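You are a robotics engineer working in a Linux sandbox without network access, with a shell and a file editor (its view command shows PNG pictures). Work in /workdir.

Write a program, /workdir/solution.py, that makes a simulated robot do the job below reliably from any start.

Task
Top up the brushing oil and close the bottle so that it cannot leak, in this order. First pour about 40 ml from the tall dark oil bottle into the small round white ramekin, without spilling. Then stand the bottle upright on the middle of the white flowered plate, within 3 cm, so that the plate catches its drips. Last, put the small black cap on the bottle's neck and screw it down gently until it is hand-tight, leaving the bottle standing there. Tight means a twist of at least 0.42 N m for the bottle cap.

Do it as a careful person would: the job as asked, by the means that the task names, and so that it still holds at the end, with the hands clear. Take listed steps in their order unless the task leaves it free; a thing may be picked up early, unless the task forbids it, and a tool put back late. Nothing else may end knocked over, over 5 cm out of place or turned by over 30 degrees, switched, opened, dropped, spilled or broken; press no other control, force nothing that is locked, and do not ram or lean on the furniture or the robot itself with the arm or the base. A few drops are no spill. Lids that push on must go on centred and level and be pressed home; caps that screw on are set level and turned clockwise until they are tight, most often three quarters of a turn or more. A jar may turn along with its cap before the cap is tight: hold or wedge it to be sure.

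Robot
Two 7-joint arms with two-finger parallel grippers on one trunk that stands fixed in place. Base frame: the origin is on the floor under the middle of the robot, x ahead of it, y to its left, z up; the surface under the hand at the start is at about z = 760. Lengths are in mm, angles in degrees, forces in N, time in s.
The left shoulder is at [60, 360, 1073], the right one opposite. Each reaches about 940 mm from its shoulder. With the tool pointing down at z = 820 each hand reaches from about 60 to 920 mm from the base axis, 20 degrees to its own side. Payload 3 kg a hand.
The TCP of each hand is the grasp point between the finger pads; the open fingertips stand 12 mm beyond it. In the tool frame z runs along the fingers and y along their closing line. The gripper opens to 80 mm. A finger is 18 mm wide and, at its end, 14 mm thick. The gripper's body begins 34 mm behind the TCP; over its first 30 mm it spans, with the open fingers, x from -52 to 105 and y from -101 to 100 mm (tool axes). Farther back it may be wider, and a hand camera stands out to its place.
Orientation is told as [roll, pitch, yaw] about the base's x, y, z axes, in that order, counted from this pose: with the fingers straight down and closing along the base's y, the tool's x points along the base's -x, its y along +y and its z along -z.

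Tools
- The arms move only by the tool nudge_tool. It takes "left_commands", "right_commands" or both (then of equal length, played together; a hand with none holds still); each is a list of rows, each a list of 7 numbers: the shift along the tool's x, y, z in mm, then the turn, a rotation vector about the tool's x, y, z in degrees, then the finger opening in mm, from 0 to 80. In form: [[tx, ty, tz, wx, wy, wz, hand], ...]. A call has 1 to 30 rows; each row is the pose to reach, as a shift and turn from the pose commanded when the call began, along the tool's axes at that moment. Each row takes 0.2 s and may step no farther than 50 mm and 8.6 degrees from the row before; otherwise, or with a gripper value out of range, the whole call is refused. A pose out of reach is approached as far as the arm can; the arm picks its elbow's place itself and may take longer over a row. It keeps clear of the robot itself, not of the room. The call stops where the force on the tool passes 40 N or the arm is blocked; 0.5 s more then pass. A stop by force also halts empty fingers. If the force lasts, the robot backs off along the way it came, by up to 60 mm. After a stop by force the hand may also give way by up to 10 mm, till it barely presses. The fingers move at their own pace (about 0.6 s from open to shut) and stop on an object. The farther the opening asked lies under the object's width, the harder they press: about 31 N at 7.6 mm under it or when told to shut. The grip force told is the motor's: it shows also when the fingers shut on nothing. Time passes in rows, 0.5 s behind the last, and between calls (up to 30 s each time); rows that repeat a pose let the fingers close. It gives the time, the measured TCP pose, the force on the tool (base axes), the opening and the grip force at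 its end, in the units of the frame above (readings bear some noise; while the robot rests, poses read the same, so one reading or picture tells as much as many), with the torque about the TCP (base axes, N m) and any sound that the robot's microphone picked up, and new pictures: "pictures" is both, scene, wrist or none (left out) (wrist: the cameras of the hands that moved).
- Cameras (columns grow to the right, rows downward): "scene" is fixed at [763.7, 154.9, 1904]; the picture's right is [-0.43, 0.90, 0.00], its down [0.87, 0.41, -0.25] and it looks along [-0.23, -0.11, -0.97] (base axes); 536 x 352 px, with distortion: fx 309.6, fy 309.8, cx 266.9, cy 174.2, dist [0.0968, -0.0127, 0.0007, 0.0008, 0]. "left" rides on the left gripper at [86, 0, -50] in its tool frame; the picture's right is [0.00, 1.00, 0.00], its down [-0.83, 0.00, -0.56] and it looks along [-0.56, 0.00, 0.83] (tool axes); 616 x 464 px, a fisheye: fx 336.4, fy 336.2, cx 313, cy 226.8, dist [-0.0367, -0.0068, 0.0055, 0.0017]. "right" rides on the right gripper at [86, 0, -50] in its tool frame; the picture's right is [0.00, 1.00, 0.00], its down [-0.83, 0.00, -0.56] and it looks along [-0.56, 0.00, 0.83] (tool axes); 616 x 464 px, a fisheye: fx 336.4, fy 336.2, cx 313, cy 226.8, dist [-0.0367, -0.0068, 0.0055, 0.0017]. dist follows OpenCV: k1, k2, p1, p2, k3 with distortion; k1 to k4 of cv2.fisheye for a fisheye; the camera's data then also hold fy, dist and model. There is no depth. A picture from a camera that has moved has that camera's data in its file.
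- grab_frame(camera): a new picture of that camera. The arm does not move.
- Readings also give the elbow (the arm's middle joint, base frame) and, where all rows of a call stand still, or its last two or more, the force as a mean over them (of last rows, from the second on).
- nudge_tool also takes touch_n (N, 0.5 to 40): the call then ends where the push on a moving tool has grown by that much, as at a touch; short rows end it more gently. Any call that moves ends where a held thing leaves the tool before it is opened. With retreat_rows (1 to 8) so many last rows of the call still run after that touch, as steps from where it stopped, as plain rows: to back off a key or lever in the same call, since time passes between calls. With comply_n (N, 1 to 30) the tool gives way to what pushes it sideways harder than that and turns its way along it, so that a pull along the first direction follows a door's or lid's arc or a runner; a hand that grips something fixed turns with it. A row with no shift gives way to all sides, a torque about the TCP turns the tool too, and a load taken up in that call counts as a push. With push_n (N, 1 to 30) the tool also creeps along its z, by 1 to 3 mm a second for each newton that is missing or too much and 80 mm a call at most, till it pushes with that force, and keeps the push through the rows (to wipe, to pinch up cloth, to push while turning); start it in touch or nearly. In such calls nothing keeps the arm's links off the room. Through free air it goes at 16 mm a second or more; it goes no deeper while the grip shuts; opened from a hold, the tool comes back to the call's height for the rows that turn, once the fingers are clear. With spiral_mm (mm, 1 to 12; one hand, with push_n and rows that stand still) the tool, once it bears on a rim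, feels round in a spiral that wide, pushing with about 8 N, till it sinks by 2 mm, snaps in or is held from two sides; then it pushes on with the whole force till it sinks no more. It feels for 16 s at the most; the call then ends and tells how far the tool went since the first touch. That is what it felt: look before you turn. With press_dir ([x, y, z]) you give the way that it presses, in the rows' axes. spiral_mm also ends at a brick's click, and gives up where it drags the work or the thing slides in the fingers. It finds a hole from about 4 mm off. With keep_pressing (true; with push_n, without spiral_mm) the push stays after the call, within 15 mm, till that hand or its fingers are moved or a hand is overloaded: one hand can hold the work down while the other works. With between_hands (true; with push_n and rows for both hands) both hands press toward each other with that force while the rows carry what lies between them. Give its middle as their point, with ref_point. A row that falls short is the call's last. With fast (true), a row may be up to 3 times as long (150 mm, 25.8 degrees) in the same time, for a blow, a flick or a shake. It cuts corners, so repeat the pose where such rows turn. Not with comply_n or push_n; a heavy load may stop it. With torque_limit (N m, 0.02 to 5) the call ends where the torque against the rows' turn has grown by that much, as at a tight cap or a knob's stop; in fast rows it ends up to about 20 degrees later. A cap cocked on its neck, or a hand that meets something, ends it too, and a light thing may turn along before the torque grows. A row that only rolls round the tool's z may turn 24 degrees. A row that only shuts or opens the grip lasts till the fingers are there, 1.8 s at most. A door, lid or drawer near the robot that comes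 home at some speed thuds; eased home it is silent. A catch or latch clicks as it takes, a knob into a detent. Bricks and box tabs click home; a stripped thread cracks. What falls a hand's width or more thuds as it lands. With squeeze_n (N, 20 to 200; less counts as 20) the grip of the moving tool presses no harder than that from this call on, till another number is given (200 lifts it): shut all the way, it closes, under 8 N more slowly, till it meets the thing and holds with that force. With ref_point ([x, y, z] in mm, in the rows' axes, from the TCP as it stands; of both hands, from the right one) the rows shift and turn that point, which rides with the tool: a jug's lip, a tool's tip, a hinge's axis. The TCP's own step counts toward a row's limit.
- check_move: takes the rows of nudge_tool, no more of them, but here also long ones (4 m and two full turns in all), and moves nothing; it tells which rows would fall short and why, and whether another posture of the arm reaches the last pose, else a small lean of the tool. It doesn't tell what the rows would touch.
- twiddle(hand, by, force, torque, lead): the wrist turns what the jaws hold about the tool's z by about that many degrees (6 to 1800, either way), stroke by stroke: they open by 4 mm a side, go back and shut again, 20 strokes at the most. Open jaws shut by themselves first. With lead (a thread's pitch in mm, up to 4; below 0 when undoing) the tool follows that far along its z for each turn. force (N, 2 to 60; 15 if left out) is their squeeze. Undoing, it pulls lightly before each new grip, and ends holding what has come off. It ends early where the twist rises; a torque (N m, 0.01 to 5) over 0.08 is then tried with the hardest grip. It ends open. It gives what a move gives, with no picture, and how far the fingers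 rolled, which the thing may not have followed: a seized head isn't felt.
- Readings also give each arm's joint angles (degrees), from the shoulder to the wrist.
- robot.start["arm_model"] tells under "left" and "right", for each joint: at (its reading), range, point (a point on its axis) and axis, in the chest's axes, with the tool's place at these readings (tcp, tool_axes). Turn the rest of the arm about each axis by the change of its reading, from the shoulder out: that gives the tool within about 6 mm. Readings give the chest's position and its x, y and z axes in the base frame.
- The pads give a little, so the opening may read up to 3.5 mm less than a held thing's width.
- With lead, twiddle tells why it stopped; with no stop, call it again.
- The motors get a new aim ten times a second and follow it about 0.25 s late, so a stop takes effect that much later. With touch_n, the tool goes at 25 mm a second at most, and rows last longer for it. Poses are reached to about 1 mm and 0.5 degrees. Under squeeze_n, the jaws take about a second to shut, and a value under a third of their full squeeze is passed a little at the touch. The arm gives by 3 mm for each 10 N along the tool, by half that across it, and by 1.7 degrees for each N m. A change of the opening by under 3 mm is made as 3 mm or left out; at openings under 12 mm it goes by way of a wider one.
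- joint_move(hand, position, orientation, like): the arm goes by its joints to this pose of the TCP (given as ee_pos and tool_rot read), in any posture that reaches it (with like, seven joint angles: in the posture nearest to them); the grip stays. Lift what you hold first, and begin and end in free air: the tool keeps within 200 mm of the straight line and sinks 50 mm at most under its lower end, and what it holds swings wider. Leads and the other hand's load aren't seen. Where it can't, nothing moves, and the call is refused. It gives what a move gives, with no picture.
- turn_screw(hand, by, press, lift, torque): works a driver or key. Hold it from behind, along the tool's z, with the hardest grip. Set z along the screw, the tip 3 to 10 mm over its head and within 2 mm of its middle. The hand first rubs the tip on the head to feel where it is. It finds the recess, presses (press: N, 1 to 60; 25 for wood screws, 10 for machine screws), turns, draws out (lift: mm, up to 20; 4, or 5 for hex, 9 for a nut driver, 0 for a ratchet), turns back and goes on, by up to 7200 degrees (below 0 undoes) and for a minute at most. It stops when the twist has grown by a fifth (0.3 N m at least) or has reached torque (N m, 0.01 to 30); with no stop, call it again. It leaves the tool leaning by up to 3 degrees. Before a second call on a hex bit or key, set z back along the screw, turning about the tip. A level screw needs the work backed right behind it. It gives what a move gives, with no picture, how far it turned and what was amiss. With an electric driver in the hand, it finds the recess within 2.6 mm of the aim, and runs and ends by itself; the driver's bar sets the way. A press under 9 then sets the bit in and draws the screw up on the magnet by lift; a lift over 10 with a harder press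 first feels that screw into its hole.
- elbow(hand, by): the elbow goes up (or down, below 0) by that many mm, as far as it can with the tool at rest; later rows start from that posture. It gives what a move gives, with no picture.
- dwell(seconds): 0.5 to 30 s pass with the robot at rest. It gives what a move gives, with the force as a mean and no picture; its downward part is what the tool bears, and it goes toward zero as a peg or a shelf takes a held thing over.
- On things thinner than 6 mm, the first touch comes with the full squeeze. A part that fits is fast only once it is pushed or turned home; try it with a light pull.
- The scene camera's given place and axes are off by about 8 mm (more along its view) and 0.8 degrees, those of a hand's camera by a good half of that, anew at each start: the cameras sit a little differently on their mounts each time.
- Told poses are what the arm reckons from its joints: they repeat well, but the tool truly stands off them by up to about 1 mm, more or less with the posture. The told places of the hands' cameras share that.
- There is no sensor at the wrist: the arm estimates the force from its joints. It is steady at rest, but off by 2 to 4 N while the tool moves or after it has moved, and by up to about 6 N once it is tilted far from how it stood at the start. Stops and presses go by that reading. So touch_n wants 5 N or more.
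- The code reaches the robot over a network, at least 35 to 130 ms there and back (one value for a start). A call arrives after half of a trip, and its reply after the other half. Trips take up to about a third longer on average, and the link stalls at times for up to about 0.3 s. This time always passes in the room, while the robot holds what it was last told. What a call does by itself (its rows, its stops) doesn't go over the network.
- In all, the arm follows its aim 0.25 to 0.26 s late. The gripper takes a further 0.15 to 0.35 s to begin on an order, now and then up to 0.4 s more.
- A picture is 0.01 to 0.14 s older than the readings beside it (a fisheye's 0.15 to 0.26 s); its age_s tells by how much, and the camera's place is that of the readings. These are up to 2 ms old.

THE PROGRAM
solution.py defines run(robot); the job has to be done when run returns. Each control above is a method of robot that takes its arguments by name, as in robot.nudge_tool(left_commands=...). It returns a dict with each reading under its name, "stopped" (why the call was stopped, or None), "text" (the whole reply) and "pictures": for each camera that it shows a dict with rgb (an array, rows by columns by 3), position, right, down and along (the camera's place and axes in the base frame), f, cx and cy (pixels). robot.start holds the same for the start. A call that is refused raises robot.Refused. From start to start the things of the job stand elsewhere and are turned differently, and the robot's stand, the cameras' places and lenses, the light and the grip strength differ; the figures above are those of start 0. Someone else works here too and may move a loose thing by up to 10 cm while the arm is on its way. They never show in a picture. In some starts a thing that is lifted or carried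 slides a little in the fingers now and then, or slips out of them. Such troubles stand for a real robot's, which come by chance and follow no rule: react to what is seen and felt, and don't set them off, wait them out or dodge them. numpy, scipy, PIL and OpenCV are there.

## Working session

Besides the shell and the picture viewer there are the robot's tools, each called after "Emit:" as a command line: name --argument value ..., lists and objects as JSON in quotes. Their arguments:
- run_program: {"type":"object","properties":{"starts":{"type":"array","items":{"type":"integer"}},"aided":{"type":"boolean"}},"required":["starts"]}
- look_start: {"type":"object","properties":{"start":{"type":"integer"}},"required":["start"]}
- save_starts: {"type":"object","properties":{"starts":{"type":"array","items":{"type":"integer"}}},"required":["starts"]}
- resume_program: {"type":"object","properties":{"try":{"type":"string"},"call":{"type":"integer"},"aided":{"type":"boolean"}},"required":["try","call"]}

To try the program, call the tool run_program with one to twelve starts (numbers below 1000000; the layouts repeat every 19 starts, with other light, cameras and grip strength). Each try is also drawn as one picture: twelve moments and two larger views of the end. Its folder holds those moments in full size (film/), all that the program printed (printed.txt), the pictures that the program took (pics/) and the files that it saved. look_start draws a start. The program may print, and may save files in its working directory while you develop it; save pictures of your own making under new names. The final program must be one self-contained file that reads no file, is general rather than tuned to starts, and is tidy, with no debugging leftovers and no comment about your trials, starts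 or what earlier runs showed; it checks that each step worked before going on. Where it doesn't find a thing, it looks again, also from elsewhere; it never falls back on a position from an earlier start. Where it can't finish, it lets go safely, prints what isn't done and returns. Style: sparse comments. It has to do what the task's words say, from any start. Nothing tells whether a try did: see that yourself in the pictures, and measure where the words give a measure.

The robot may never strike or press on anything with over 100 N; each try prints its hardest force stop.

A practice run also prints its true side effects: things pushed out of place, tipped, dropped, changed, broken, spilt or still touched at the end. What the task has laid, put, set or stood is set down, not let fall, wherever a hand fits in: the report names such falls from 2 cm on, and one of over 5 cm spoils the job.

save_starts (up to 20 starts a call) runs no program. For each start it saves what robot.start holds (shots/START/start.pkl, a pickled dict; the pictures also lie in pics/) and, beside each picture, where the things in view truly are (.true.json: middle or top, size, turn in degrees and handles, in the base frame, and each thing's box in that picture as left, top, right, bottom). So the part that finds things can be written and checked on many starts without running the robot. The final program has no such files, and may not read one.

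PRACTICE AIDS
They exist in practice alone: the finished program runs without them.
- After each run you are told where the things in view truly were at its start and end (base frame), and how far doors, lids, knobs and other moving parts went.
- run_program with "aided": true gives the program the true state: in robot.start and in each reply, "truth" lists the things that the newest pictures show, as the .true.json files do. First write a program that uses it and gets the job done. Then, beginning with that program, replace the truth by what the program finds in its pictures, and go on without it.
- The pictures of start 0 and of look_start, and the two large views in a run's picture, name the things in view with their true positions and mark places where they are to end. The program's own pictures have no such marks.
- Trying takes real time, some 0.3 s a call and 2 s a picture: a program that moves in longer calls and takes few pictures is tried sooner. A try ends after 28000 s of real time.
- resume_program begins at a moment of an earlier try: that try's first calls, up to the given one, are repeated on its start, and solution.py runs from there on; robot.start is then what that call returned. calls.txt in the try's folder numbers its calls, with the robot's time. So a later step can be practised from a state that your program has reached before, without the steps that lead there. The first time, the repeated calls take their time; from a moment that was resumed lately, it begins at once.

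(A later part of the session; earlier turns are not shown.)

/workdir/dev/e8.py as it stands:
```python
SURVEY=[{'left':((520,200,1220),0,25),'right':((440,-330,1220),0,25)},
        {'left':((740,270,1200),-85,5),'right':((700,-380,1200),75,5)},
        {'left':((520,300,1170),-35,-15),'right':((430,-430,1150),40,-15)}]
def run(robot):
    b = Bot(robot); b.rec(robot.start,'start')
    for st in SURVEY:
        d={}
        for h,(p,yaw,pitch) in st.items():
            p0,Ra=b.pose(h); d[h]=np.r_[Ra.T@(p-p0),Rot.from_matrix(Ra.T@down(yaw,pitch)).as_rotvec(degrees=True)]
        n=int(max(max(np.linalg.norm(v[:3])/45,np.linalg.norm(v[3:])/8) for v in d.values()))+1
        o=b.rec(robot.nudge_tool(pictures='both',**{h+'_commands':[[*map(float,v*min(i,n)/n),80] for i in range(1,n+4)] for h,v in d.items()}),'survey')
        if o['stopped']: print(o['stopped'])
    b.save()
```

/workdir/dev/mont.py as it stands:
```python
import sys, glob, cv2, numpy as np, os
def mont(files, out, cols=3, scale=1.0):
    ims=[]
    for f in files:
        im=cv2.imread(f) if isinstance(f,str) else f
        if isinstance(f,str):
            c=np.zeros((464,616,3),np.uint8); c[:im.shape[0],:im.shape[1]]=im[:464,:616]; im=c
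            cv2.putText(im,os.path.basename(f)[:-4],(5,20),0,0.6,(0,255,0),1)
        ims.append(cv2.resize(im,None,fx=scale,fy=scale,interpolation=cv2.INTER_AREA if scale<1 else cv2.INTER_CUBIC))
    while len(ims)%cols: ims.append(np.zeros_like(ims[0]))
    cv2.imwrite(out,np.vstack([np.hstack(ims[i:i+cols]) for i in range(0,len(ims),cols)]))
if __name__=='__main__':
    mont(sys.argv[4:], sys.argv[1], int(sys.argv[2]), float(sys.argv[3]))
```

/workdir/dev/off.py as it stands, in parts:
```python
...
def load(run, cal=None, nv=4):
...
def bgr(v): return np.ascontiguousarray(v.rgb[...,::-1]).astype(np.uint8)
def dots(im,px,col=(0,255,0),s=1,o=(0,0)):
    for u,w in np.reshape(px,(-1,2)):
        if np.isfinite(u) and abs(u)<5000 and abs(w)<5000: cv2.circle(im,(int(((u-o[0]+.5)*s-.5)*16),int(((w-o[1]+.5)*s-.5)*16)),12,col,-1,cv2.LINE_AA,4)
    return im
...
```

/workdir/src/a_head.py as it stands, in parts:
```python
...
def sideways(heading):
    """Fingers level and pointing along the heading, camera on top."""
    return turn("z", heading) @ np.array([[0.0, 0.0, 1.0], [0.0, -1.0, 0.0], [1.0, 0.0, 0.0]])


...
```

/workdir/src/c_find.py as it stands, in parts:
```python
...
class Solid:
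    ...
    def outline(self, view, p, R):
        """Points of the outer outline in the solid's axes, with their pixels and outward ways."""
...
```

View /workdir/tmp/m.png

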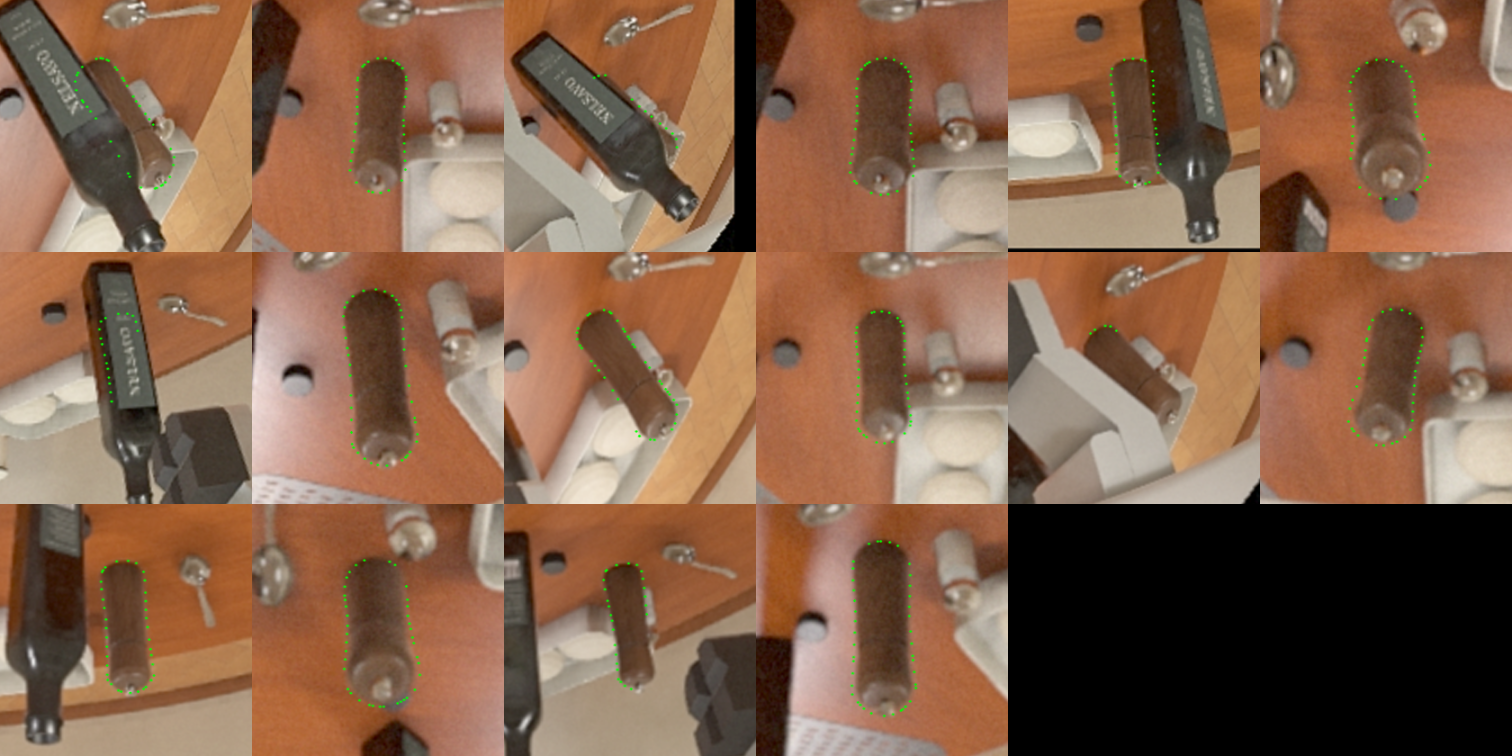

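```bash
cd /workdir && cat runs/011_start0/printed.txt | cut -c1-400 | head; cat > dev/t12.py <<'EOF'
exec(open('dev/off.py').read())
cal=pickle.load(open('tmp/cal0.pkl','rb'))
cal,views,truth=load('011_start0',cal)
L=[v for v in views if v.name=='right']
print(len(L))
ims=[]
for i in [0,1,4,7,9,11,14,15,16]:
    v=L[i]; H=[150,175,200][i//7]
    p,R=v.tool; Rb=R@sideways(0).T; foot=p-Rb@[-2,0,H]
    im=np.clip(255*(bgr(v)/255.)**(1/1.4),0,255).astype(np.uint8)
    pts,px,_=BOTTLE.outline(v,foot,Rb); dots(im,px); ims.append(im)
mont(ims,'tmp/m.png',3,0.75)
EOF
python3 dev/t12.py
```

```text
150 [(20, 20, [2.0, -1.0, 3.0]), (35, 35, [2.0, -0.0, 3.0]), (50, 50, [3.0, -0.0, 3.0]), (62, 62, [2.0, 0.0, 2.0]), (62, 62, [2.0, 0.0, 2.0]), (0, 0, [2.0, -0.0, 2.0])]
175 [(20, 20, [-24.0, -0.0, -4.0]), (35, 34, [-24.0, -1.0, -4.0]), (50, 48, [-24.0, -0.0, -4.0]), (62, 59, [-23.0, 0.0, -3.0]), (62, 59, [-23.0, -0.0, -3.0]), (0, 3, [-23.0, -0.0, -3.0])]
STOP  stopped in row 11 (right hand): the force on the tool changed by as much as was asked; the commanded pose now lies on the row's line, as far along as the tool got
STOP  stopped in row 7 (right hand): the held thing left the tool; the commanded pose is now the measured one
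200 [(20, 6, [-106.0, -2.0, 29.0]), (35, 5, [-97.0, -1.0, 54.0]), (50, 10, [-87.0, -0.0, 70.0]), (62, 20, [-84.0, -1.0, 73.0]), (62, 20, [-84.0, -1.0, 73.0]), (0, 6, [-110.0, 4.0, 15.0])]
STOP  stopped in row 9 (right hand): the force on the tool passed its limit at 44 N (the readings are from after the stop); the commanded pose is now the measured one
STOP  stopped in row 3 (right hand): the force on the tool changed by as much as was asked; the commanded pose now lies on the row's line, as far along as the tool got
21
```

View /workdir/tmp/m.png

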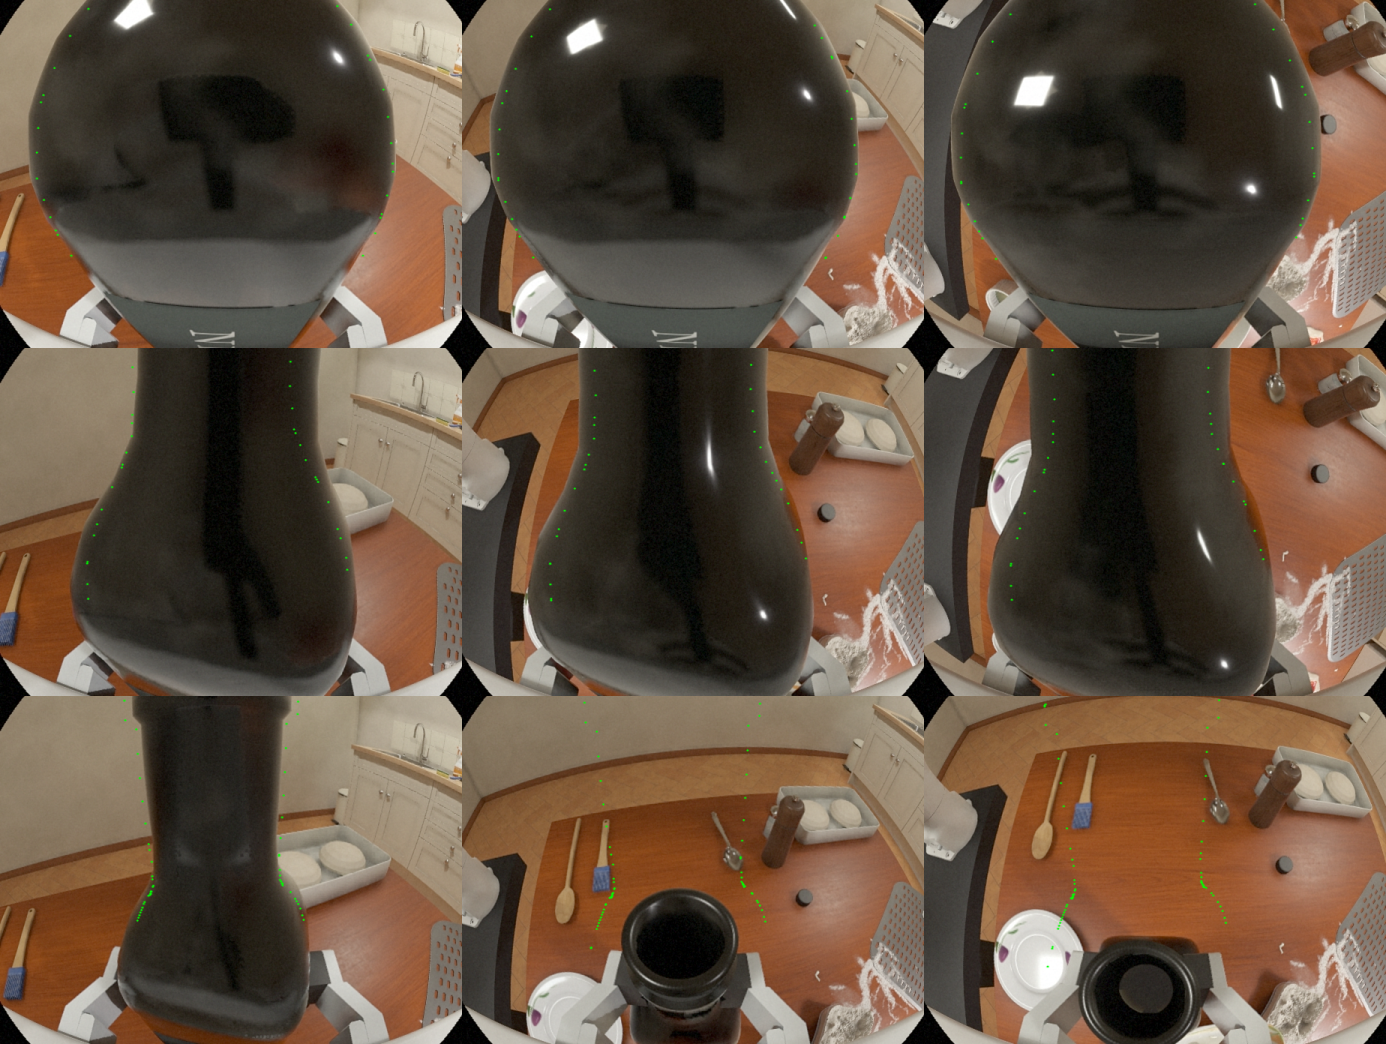

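```bash
cd /workdir && ls runs/007_start0/pics runs/008_start0/pics | grep png | tr '\n' ' '; cut -c1-330 runs/008_start0/printed.txt; python3 dev/mont.py tmp/m.png 4 0.62 $(ls runs/007_start0/pics/*left.png) $(ls runs/007_start0/pics/*right.png | head -1) $(ls runs/008_start0/pics/*.png | head -6)
```

```text
019_scene.png 021_scene.png 024_right.png 024_scene.png 025_left.png 026_left.png 028_left.png 029_left.png 030_left.png 030_scene.png 033_left.png 033_scene.png 035_left.png 036_right.png 039_left.png 040_right.png 042_left.png 043_right.png 045_left.png 046_right.png 049_left.png 050_right.png 052_left.png 053_right.png 055_left.png 056_right.png 059_left.png 060_right.png above 45.5 [386.5, 53.0, 1083.5] [0.0, 0.2, 79.8] [0.3, 1.0, -0.3] -0.08 -0.3 32.4 ([386.0, 54.0, 1078.0], 26.0, 0) ["left joints allow a turn about the tool's z of: [340.0, 0.0]"]
STOP  stopped in row 13 (left hand): the force on the tool changed by as much as was asked; the commanded pose now lies on the row's line, as far along as the tool got
touch 48.8 [386.2, 52.4, 1074.9] [-0.2, 0.1, 80.2] [-0.6, -0.1, -2.2] 0.04 -0.37 32.4 ([386.0, 53.0, 1070.0], 27.0, 0) ["left joints allow a turn about the tool's z of: [340.0, 0.0]", "stopped in row 13 (left hand): the force on the tool changed by as much as was asked; the commanded pose now lies on the row's line, as far along
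push 50.4 [386.4, 52.1, 1074.9] [-0.4, 0.1, 80.2] [-2.2, -1.1, 9.4] 0.13 -0.48 32.4 ([386.0, 53.0, 1070.0], 27.0, 0) ["left joints allow a turn about the tool's z of: [340.0, 0.0]"]
turn 52.9 [386.2, 51.8, 1074.1] [-0.6, -0.3, 8.3] [-2.6, 0.7, 6.5] 0.13 -0.45 32.4 ([386.0, 53.0, 1069.0], -45.0, 0) ["left joints allow a turn about the tool's z of: [270.0, -70.0]"]
turn 55.3 [386.0, 52.6, 1073.4] [-0.4, -0.4, -63.6] [-2.2, -0.9, 7.6] 0.05 -0.3 32.4 ([386.0, 53.0, 1068.0], -117.0, 0) ["left joints allow a turn about the tool's z of: [230.0, -150.0]"]
turn 57.8 [386.4, 52.2, 1072.7] [-0.2, -0.3, -135.6] [-1.1, 2.3, 8.4] 0.1 -0.47 32.4 ([386.0, 53.0, 1067.0], 171.0, 0) ["left joints allow a turn about the tool's z of: [120.0, -220.0]"]
turn 60.2 [386.7, 52.4, 1071.9] [-0.2, -0.1, 152.1] [0.0, -2.4, 7.7] 0.03 -0.57 32.4 ([386.0, 53.0, 1067.0], 99.0, 1) ["left joints allow a turn about the tool's z of: [50.0, -290.0]"]
twiddle 84.7 [386.6, 52.2, 1071.7] [-0.1, -0.1, -47.0] [0.4, 0.8, 0.7] 0.11 -0.29 50.5 ([386.0, 53.0, 1066.0], 32.0, 0) ['fingers rolled: 58.0', 'strokes: 3', 'stopped: the twist at the wrist rose to the torque asked for']
```

View /workdir/tmp/m.png

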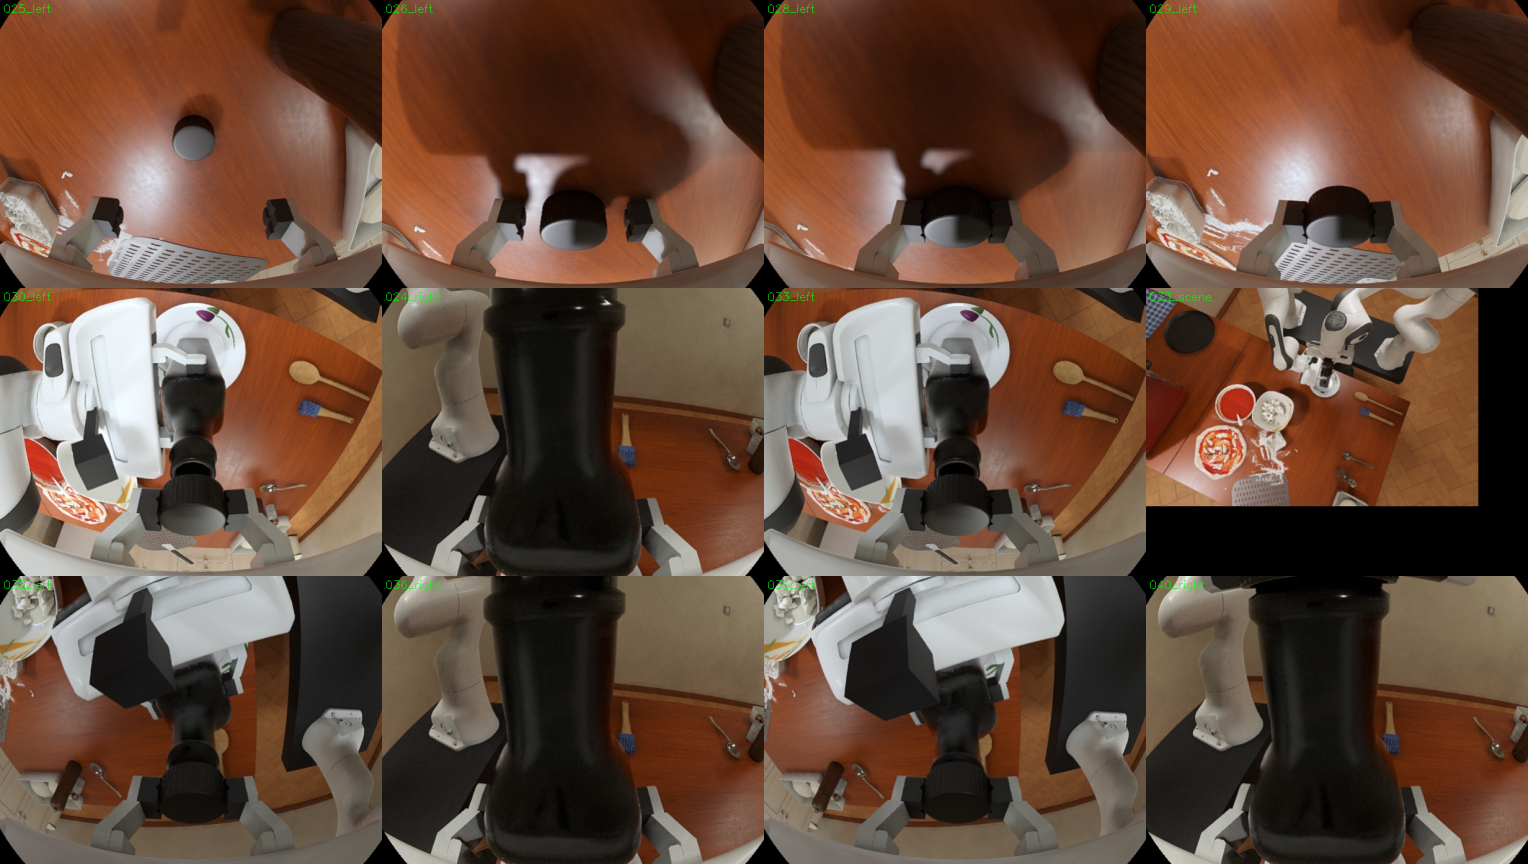

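```bash
cd /workdir && cat dev/lib0.py dev/kin0.py dev/e8.py > solution.py
```

```text
(no output)
```

Emit:
run_program --starts '[0,4,5,6,7,9,10]' --aided true

```text
start 0: the program ran to its end; ended at 8 s after 3 calls; force stops 0; side effects: none; picture: runs/012_start0/film.png
truly, at the start (base frame, mm): olive oil bottle middle [745.0, 185.0, 913.0], turned -22.0 degrees; oil dish middle [384.0, -246.0, 783.0], turned 65.0 degrees; plate top [385.0, 54.0, 765.0], turned -171.0 degrees
truly, at the end (base frame, mm): olive oil bottle middle [745.0, 185.0, 913.0], turned -22.0 degrees; oil dish middle [384.0, -246.0, 783.0], turned 65.0 degrees; plate top [385.0, 54.0, 765.0], turned -171.0 degrees; pastry brush middle [450.0, 420.0, 766.0], turned -90.0 degrees; wooden spoon middle [370.0, 400.0, 768.0], turned -90.0 degrees
truly, parts that move: oven power switch turns from 0 (shut) to 90 (open) degrees: 0 at the start, 0 to 0 on the way, 0 at the end

start 4: the program ran to its end; ended at 8 s after 3 calls; force stops 0; side effects: none; picture: runs/012_start4/film.png
truly, at the start (base frame, mm): olive oil bottle middle [735.0, -17.0, 913.0], turned -110.0 degrees; oil dish middle [311.0, -171.0, 783.0], turned 83.0 degrees; plate top [516.0, -37.0, 765.0], turned -100.0 degrees; mozzarella piece middle [582.0, -295.0, 794.0], turned -80.0 degrees; mozzarella piece middle [584.0, -319.0, 795.0], turned -87.0 degrees; mozzarella piece middle [621.0, -313.0, 801.0], turned -56.0 degrees; mozzarella piece middle [613.0, -342.0, 805.0], turned -89.0 degrees; pepper mill middle [770.0, 190.0, 850.0], turned -90.0 degrees; mozzarella piece middle [599.0, -265.0, 790.0], turned -100.0 degrees; mozzarella piece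 middle [603.0, -292.0, 791.0], turned -92.0 degrees; square bowl middle [634.0, -285.0, 804.0], turned -90.0 degrees; basil sprig middle [545.0, -135.0, 785.0], turned -107.0 degrees; mozzarella piece middle [597.0, -335.0, 784.0], turned -98.0 degrees
truly, at the end (base frame, mm): olive oil bottle middle [735.0, -17.0, 913.0], turned -110.0 degrees; oil dish middle [311.0, -171.0, 783.0], turned 83.0 degrees; plate top [516.0, -37.0, 765.0], turned -100.0 degrees; mozzarella piece middle [584.0, -319.0, 795.0], turned -87.0 degrees; mozzarella piece middle [613.0, -342.0, 805.0], turned -89.0 degrees; mozzarella piece middle [582.0, -295.0, 794.0], turned -80.0 degrees; mozzarella piece middle [621.0, -313.0, 801.0], turned -56.0 degrees; mozzarella piece middle [597.0, -335.0, 784.0], turned -98.0 degrees; mozzarella piece middle [638.0, -348.0, 798.0], turned -91.0 degrees; mozzarella piece middle [603.0, -292.0, 791.0], turned -92.0 degrees; pastry brush middle [400.0, 270.0, 766.0], turned -90.0 degrees; pepper mill middle [770.0, 190.0, 850.0], turned -90.0 degrees; mozzarella piece middle [628.0, -313.0, 786.0], turned -84.0 degrees; square bowl middle [634.0, -285.0, 804.0], turned -90.0 degrees; mozzarella piece middle [599.0, -265.0, 790.0], turned -100.0 degrees; mozzarella piece middle [660.0, -320.0, 795.0], turned -106.0 degrees

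start 5: the program ran to its end; ended at 8 s after 3 calls; force stops 0; side effects: none; picture: runs/012_start5/film.png
truly, at the start (base frame, mm): olive oil bottle middle [748.0, -31.0, 913.0], turned 23.0 degrees; oil dish middle [345.0, -260.0, 783.0], turned -157.0 degrees; plate top [412.0, 14.0, 765.0], turned 176.0 degrees
truly, at the end (base frame, mm): olive oil bottle middle [748.0, -31.0, 913.0], turned 23.0 degrees; oil dish middle [345.0, -260.0, 783.0], turned -157.0 degrees; plate top [412.0, 14.0, 765.0], turned 176.0 degrees; mozzarella piece middle [563.0, -342.0, 805.0], turned -89.0 degrees; mozzarella piece middle [534.0, -319.0, 795.0], turned -87.0 degrees; mozzarella piece middle [571.0, -313.0, 801.0], turned -56.0 degrees; mozzarella piece middle [532.0, -295.0, 794.0], turned -80.0 degrees; mozzarella piece middle [588.0, -348.0, 798.0], turned -91.0 degrees; mozzarella piece middle [547.0, -335.0, 784.0], turned -98.0 degrees; pepper mill middle [720.0, 190.0, 850.0], turned -90.0 degrees; mozzarella piece middle [575.0, -339.0, 785.0], turned -95.0 degrees; mozzarella piece middle [553.0, -292.0, 791.0], turned -92.0 degrees; mozzarella piece middle [578.0, -313.0, 786.0], turned -84.0 degrees; square bowl middle [584.0, -285.0, 804.0], turned -90.0 degrees; mozzarella piece middle [610.0, -320.0, 795.0], turned -106.0 degrees; mozzarella piece middle [599.0, -332.0, 780.0], turned -87.0 degrees

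start 6: the program ran to its end; ended at 8 s after 3 calls; force stops 0; side effects: none; picture: runs/012_start6/film.png
truly, at the start (base frame, mm): olive oil bottle middle [828.0, 52.0, 913.0], turned 111.0 degrees; oil dish middle [336.0, -211.0, 783.0], turned -105.0 degrees; plate top [628.0, 92.0, 765.0], turned -91.0 degrees; mozzarella piece middle [582.0, -245.0, 794.0], turned -80.0 degrees; mozzarella piece middle [584.0, -269.0, 795.0], turned -87.0 degrees; mozzarella piece middle [621.0, -263.0, 801.0], turned -56.0 degrees; pepper mill middle [770.0, 240.0, 850.0], turned -90.0 degrees; mozzarella piece middle [613.0, -292.0, 805.0], turned -89.0 degrees; mozzarella piece middle [599.0, -215.0, 790.0], turned -100.0 degrees; mozzarella piece middle [603.0, -242.0, 791.0], turned -92.0 degrees; square bowl middle [634.0, -235.0, 804.0], turned -90.0 degrees
truly, at the end (base frame, mm): olive oil bottle middle [828.0, 52.0, 913.0], turned 111.0 degrees; oil dish middle [336.0, -211.0, 783.0], turned -105.0 degrees; plate top [628.0, 92.0, 765.0], turned -91.0 degrees; mozzarella piece middle [613.0, -292.0, 805.0], turned -89.0 degrees; mozzarella piece middle [584.0, -269.0, 795.0], turned -87.0 degrees; pepper mill middle [770.0, 240.0, 850.0], turned -90.0 degrees; pastry brush middle [400.0, 320.0, 766.0], turned -90.0 degrees; mozzarella piece middle [582.0, -245.0, 794.0], turned -80.0 degrees; mozzarella piece middle [597.0, -285.0, 784.0], turned -98.0 degrees; mozzarella piece middle [638.0, -298.0, 798.0], turned -91.0 degrees; mozzarella piece middle [621.0, -263.0, 801.0], turned -56.0 degrees; flour spoon middle [675.0, 310.0, 769.0], turned -87.0 degrees; sauce bowl middle [682.0, -453.0, 796.0], turned -90.0 degrees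; mozzarella piece middle [603.0, -242.0, 791.0], turned -92.0 degrees; mozzarella piece middle [628.0, -263.0, 786.0], turned -84.0 degrees

start 7: the program ran to its end; ended at 8 s after 3 calls; force stops 0; side effects: none; picture: runs/012_start7/film.png
truly, at the start (base frame, mm): olive oil bottle middle [717.0, -12.0, 913.0], turned 69.0 degrees; oil dish middle [356.0, -272.0, 783.0], turned -60.0 degrees; plate top [533.0, 7.0, 765.0], turned 3.0 degrees
truly, at the end (base frame, mm): olive oil bottle middle [717.0, -12.0, 913.0], turned 69.0 degrees; oil dish middle [356.0, -272.0, 783.0], turned -60.0 degrees; plate top [533.0, 7.0, 765.0], turned 3.0 degrees; pastry brush middle [450.0, 320.0, 766.0], turned -90.0 degrees; wooden spoon middle [370.0, 300.0, 768.0], turned -90.0 degrees; mozzarella piece middle [634.0, -269.0, 795.0], turned -87.0 degrees; mozzarella piece middle [663.0, -292.0, 805.0], turned -89.0 degrees; mozzarella piece middle [632.0, -245.0, 794.0], turned -80.0 degrees

start 9: the program ran to its end; ended at 8 s after 3 calls; force stops 0; side effects: none; picture: runs/012_start9/film.png
truly, at the start (base frame, mm): olive oil bottle middle [773.0, -65.0, 913.0], turned 21.0 degrees; oil dish middle [370.0, -117.0, 783.0], turned -163.0 degrees; plate top [598.0, -28.0, 765.0], turned 84.0 degrees
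truly, at the end (base frame, mm): olive oil bottle middle [773.0, -65.0, 913.0], turned 21.0 degrees; oil dish middle [370.0, -117.0, 783.0], turned -163.0 degrees; plate top [598.0, -28.0, 765.0], turned 84.0 degrees; mozzarella piece middle [584.0, -369.0, 795.0], turned -87.0 degrees; mozzarella piece middle [613.0, -392.0, 805.0], turned -89.0 degrees; mozzarella piece middle [582.0, -345.0, 794.0], turned -80.0 degrees; mozzarella piece middle [621.0, -363.0, 801.0], turned -56.0 degrees; mozzarella piece middle [597.0, -385.0, 784.0], turned -98.0 degrees; mozzarella piece middle [603.0, -342.0, 791.0], turned -92.0 degrees; mozzarella piece middle [638.0, -398.0, 798.0], turned -91.0 degrees; mozzarella piece middle [625.0, -389.0, 785.0], turned -95.0 degrees; mozzarella piece middle [599.0, -315.0, 790.0], turned -100.0 degrees; square bowl middle [634.0, -335.0, 804.0], turned -90.0 degrees; mozzarella piece middle [628.0, -363.0, 786.0], turned -84.0 degrees; mozzarella piece middle [613.0, -335.0, 778.0], turned -104.0 degrees; mozzarella piece middle [660.0, -370.0, 795.0], turned -106.0 degrees

start 10: the program ran to its end; ended at 8 s after 3 calls; force stops 0; side effects: none; picture: runs/012_start10/film.png
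truly, at the start (base frame, mm): olive oil bottle middle [840.0, -42.0, 913.0], turned -166.0 degrees; oil dish middle [386.0, -412.0, 783.0], turned 13.0 degrees; plate top [485.0, 25.0, 765.0], turned -74.0 degrees; mozzarella piece middle [614.0, -342.0, 805.0], turned -89.0 degrees; mozzarella piece middle [621.0, -313.0, 801.0], turned -56.0 degrees; mozzarella piece middle [584.0, -319.0, 795.0], turned -87.0 degrees; mozzarella piece middle [582.0, -294.0, 794.0], turned -80.0 degrees; mozzarella piece middle [638.0, -348.0, 798.0], turned -91.0 degrees; mozzarella piece middle [603.0, -292.0, 791.0], turned -92.0 degrees; square bowl middle [634.0, -285.0, 804.0], turned -90.0 degrees
truly, at the end (base frame, mm): olive oil bottle middle [840.0, -42.0, 913.0], turned -166.0 degrees; oil dish middle [386.0, -412.0, 783.0], turned 13.0 degrees; plate top [485.0, 25.0, 765.0], turned -74.0 degrees; mozzarella piece middle [584.0, -319.0, 795.0], turned -87.0 degrees; mozzarella piece middle [614.0, -342.0, 805.0], turned -89.0 degrees; mozzarella piece middle [582.0, -294.0, 794.0], turned -80.0 degrees; mozzarella piece middle [621.0, -313.0, 801.0], turned -56.0 degrees; mozzarella piece middle [597.0, -335.0, 784.0], turned -98.0 degrees; mozzarella piece middle [638.0, -348.0, 798.0], turned -91.0 degrees; mozzarella piece middle [603.0, -292.0, 791.0], turned -92.0 degrees; pastry brush middle [400.0, 270.0, 766.0], turned -90.0 degrees; mozzarella piece middle [625.0, -339.0, 785.0], turned -95.0 degrees; pepper mill middle [770.0, 190.0, 850.0], turned -90.0 degrees; mozzarella piece middle [628.0, -313.0, 786.0], turned -84.0 degrees; square bowl middle [634.0, -285.0, 804.0], turned -90.0 degrees; mozzarella piece middle [599.0, -264.0, 790.0], turned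 -100.0 degrees
```

Emit:
run_program --starts '[11,12,13,14,17,18]' --aided true

```text
start 11: the program ran to its end; ended at 8 s after 3 calls; force stops 0; side effects: none; picture: runs/013_start11/film.png
truly, at the start (base frame, mm): olive oil bottle middle [797.0, -65.0, 913.0], turned 45.0 degrees; oil dish middle [403.0, -442.0, 783.0], turned -42.0 degrees; plate top [494.0, -72.0, 765.0], turned -93.0 degrees; pepper mill middle [770.0, 140.0, 850.0], turned -90.0 degrees
truly, at the end (base frame, mm): olive oil bottle middle [797.0, -65.0, 913.0], turned 45.0 degrees; oil dish middle [403.0, -442.0, 783.0], turned -42.0 degrees; plate top [494.0, -72.0, 765.0], turned -93.0 degrees; mozzarella piece middle [584.0, -369.0, 795.0], turned -87.0 degrees; mozzarella piece middle [614.0, -392.0, 805.0], turned -89.0 degrees; mozzarella piece middle [582.0, -344.0, 794.0], turned -80.0 degrees; mozzarella piece middle [621.0, -363.0, 801.0], turned -56.0 degrees; mozzarella piece middle [597.0, -385.0, 784.0], turned -98.0 degrees; mozzarella piece middle [603.0, -342.0, 791.0], turned -92.0 degrees; mozzarella piece middle [638.0, -398.0, 798.0], turned -91.0 degrees; mozzarella piece middle [599.0, -314.0, 790.0], turned -100.0 degrees; square bowl middle [634.0, -335.0, 804.0], turned -90.0 degrees; mozzarella piece middle [628.0, -363.0, 786.0], turned -84.0 degrees; mozzarella piece middle [613.0, -335.0, 778.0], turned -104.0 degrees; mozzarella piece middle [660.0, -370.0, 795.0], turned -106.0 degrees; mozzarella piece middle [649.0, -382.0, 780.0], turned -87.0 degrees

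start 12: the program ran to its end; ended at 8 s after 3 calls; force stops 0; side effects: none; picture: runs/013_start12/film.png
truly, at the start (base frame, mm): olive oil bottle middle [851.0, -31.0, 913.0], turned 112.0 degrees; oil dish middle [334.0, -206.0, 783.0], turned -173.0 degrees; plate top [547.0, 19.0, 765.0], turned 40.0 degrees
truly, at the end (base frame, mm): olive oil bottle middle [851.0, -31.0, 913.0], turned 112.0 degrees; oil dish middle [334.0, -206.0, 783.0], turned -173.0 degrees; plate top [547.0, 19.0, 765.0], turned 40.0 degrees; pastry brush middle [450.0, 270.0, 766.0], turned -90.0 degrees; mozzarella piece middle [634.0, -319.0, 795.0], turned -87.0 degrees; mozzarella piece middle [664.0, -342.0, 805.0], turned -89.0 degrees; basil sprig middle [588.0, 111.0, 786.0], turned 32.0 degrees; mozzarella piece middle [632.0, -294.0, 794.0], turned -80.0 degrees; wooden spoon middle [370.0, 250.0, 768.0], turned -90.0 degrees; mozzarella piece middle [647.0, -335.0, 784.0], turned -98.0 degrees; mozzarella piece middle [671.0, -313.0, 801.0], turned -56.0 degrees; mozzarella piece middle [688.0, -348.0, 798.0], turned -91.0 degrees; mozzarella piece middle [653.0, -292.0, 791.0], turned -92.0 degrees

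start 13: the program ran to its end; ended at 8 s after 3 calls; force stops 0; side effects: none; picture: runs/013_start13/film.png
truly, at the start (base frame, mm): olive oil bottle middle [757.0, -46.0, 913.0], turned 48.0 degrees; oil dish middle [322.0, -341.0, 783.0], turned 40.0 degrees; plate top [409.0, -137.0, 765.0], turned -84.0 degrees; basil sprig middle [462.0, -222.0, 786.0], turned -92.0 degrees; mozzarella piece middle [632.0, -344.0, 794.0], turned -80.0 degrees
truly, at the end (base frame, mm): olive oil bottle middle [757.0, -46.0, 913.0], turned 48.0 degrees; oil dish middle [322.0, -341.0, 783.0], turned 40.0 degrees; plate top [409.0, -137.0, 765.0], turned -84.0 degrees; mozzarella piece middle [634.0, -369.0, 795.0], turned -87.0 degrees; mozzarella piece middle [632.0, -344.0, 794.0], turned -80.0 degrees; mozzarella piece middle [664.0, -392.0, 805.0], turned -89.0 degrees; pastry brush middle [450.0, 220.0, 766.0], turned -90.0 degrees; basil sprig middle [462.0, -222.0, 786.0], turned -92.0 degrees; mozzarella piece middle [671.0, -363.0, 801.0], turned -56.0 degrees; mozzarella piece middle [647.0, -385.0, 784.0], turned -98.0 degrees; mozzarella piece middle [653.0, -342.0, 791.0], turned -92.0 degrees; mozzarella piece middle [688.0, -398.0, 798.0], turned -91.0 degrees; mozzarella piece middle [649.0, -314.0, 790.0], turned -100.0 degrees; square bowl middle [684.0, -335.0, 804.0], turned -90.0 degrees; wooden spoon middle [370.0, 200.0, 768.0], turned -90.0 degrees; mozzarella piece middle [678.0, -363.0, 786.0], turned -84.0 degrees

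start 14: the program ran to its end; ended at 8 s after 3 calls; force stops 0; side effects: none; picture: runs/013_start14/film.png
truly, at the start (base frame, mm): olive oil bottle middle [790.0, -16.0, 913.0], turned -135.0 degrees; oil dish middle [331.0, -313.0, 783.0], turned 126.0 degrees; plate top [330.0, -28.0, 765.0], turned -6.0 degrees; pepper mill middle [770.0, 190.0, 850.0], turned -90.0 degrees
truly, at the end (base frame, mm): olive oil bottle middle [790.0, -16.0, 913.0], turned -135.0 degrees; oil dish middle [331.0, -313.0, 783.0], turned 126.0 degrees; plate top [330.0, -28.0, 765.0], turned -6.0 degrees; mozzarella piece middle [614.0, -342.0, 805.0], turned -89.0 degrees; mozzarella piece middle [584.0, -319.0, 795.0], turned -87.0 degrees; mozzarella piece middle [582.0, -294.0, 794.0], turned -80.0 degrees; mozzarella piece middle [621.0, -313.0, 801.0], turned -56.0 degrees; mozzarella piece middle [597.0, -335.0, 784.0], turned -98.0 degrees; mozzarella piece middle [638.0, -348.0, 798.0], turned -91.0 degrees; mozzarella piece middle [603.0, -292.0, 791.0], turned -92.0 degrees; pastry brush middle [400.0, 270.0, 766.0], turned -90.0 degrees; pepper mill middle [770.0, 190.0, 850.0], turned -90.0 degrees; mozzarella piece middle [628.0, -313.0, 786.0], turned -84.0 degrees; square bowl middle [634.0, -285.0, 804.0], turned -90.0 degrees; mozzarella piece middle [599.0, -264.0, 790.0], turned -100.0 degrees; mozzarella piece middle [660.0, -320.0, 795.0], turned -106.0 degrees

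start 17: the program ran to its end; ended at 8 s after 3 calls; force stops 0; side effects: none; picture: runs/013_start17/film.png
truly, at the start (base frame, mm): olive oil bottle middle [827.0, -59.0, 913.0], turned 3.0 degrees; oil dish middle [280.0, -297.0, 783.0], turned -174.0 degrees; plate top [441.0, -86.0, 765.0], turned -113.0 degrees; basil sprig middle [448.0, -188.0, 785.0], turned -120.0 degrees; mozzarella piece middle [582.0, -345.0, 794.0], turned -80.0 degrees; mozzarella piece middle [584.0, -369.0, 795.0], turned -87.0 degrees
truly, at the end (base frame, mm): olive oil bottle middle [827.0, -59.0, 913.0], turned 3.0 degrees; oil dish middle [280.0, -297.0, 783.0], turned -174.0 degrees; plate top [441.0, -86.0, 765.0], turned -113.0 degrees; mozzarella piece middle [584.0, -369.0, 795.0], turned -87.0 degrees; mozzarella piece middle [613.0, -392.0, 805.0], turned -89.0 degrees; mozzarella piece middle [582.0, -345.0, 794.0], turned -80.0 degrees; mozzarella piece middle [621.0, -363.0, 801.0], turned -56.0 degrees; mozzarella piece middle [597.0, -385.0, 784.0], turned -98.0 degrees; mozzarella piece middle [603.0, -342.0, 791.0], turned -92.0 degrees; mozzarella piece middle [638.0, -398.0, 798.0], turned -91.0 degrees; mozzarella piece middle [625.0, -389.0, 785.0], turned -95.0 degrees; mozzarella piece middle [599.0, -315.0, 790.0], turned -100.0 degrees; square bowl middle [634.0, -335.0, 804.0], turned -90.0 degrees; mozzarella piece middle [628.0, -363.0, 786.0], turned -84.0 degrees; mozzarella piece middle [613.0, -335.0, 778.0], turned -104.0 degrees; mozzarella piece middle [660.0, -370.0, 795.0], turned -106.0 degrees

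start 18: the program ran to its end; ended at 8 s after 3 calls; force stops 0; side effects: none; picture: runs/013_start18/film.png
truly, at the start (base frame, mm): olive oil bottle middle [800.0, -24.0, 913.0], turned -148.0 degrees; oil dish middle [292.0, -72.0, 783.0], turned -68.0 degrees; plate top [556.0, 10.0, 765.0], turned 143.0 degrees; mozzarella piece middle [582.0, -295.0, 794.0], turned -80.0 degrees
truly, at the end (base frame, mm): olive oil bottle middle [800.0, -24.0, 913.0], turned -148.0 degrees; oil dish middle [292.0, -72.0, 783.0], turned -68.0 degrees; plate top [556.0, 10.0, 765.0], turned 143.0 degrees; mozzarella piece middle [584.0, -319.0, 795.0], turned -87.0 degrees; mozzarella piece middle [613.0, -342.0, 805.0], turned -89.0 degrees; mozzarella piece middle [582.0, -295.0, 794.0], turned -80.0 degrees; mozzarella piece middle [621.0, -313.0, 801.0], turned -56.0 degrees; mozzarella piece middle [597.0, -335.0, 784.0], turned -98.0 degrees; mozzarella piece middle [638.0, -348.0, 798.0], turned -91.0 degrees; mozzarella piece middle [603.0, -292.0, 791.0], turned -92.0 degrees; pastry brush middle [400.0, 270.0, 766.0], turned -90.0 degrees; pepper mill middle [770.0, 190.0, 850.0], turned -90.0 degrees; mozzarella piece middle [628.0, -313.0, 786.0], turned -84.0 degrees; square bowl middle [634.0, -285.0, 804.0], turned -90.0 degrees; mozzarella piece middle [599.0, -265.0, 790.0], turned -100.0 degrees; mozzarella piece middle [660.0, -320.0, 795.0], turned -106.0 degrees
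```

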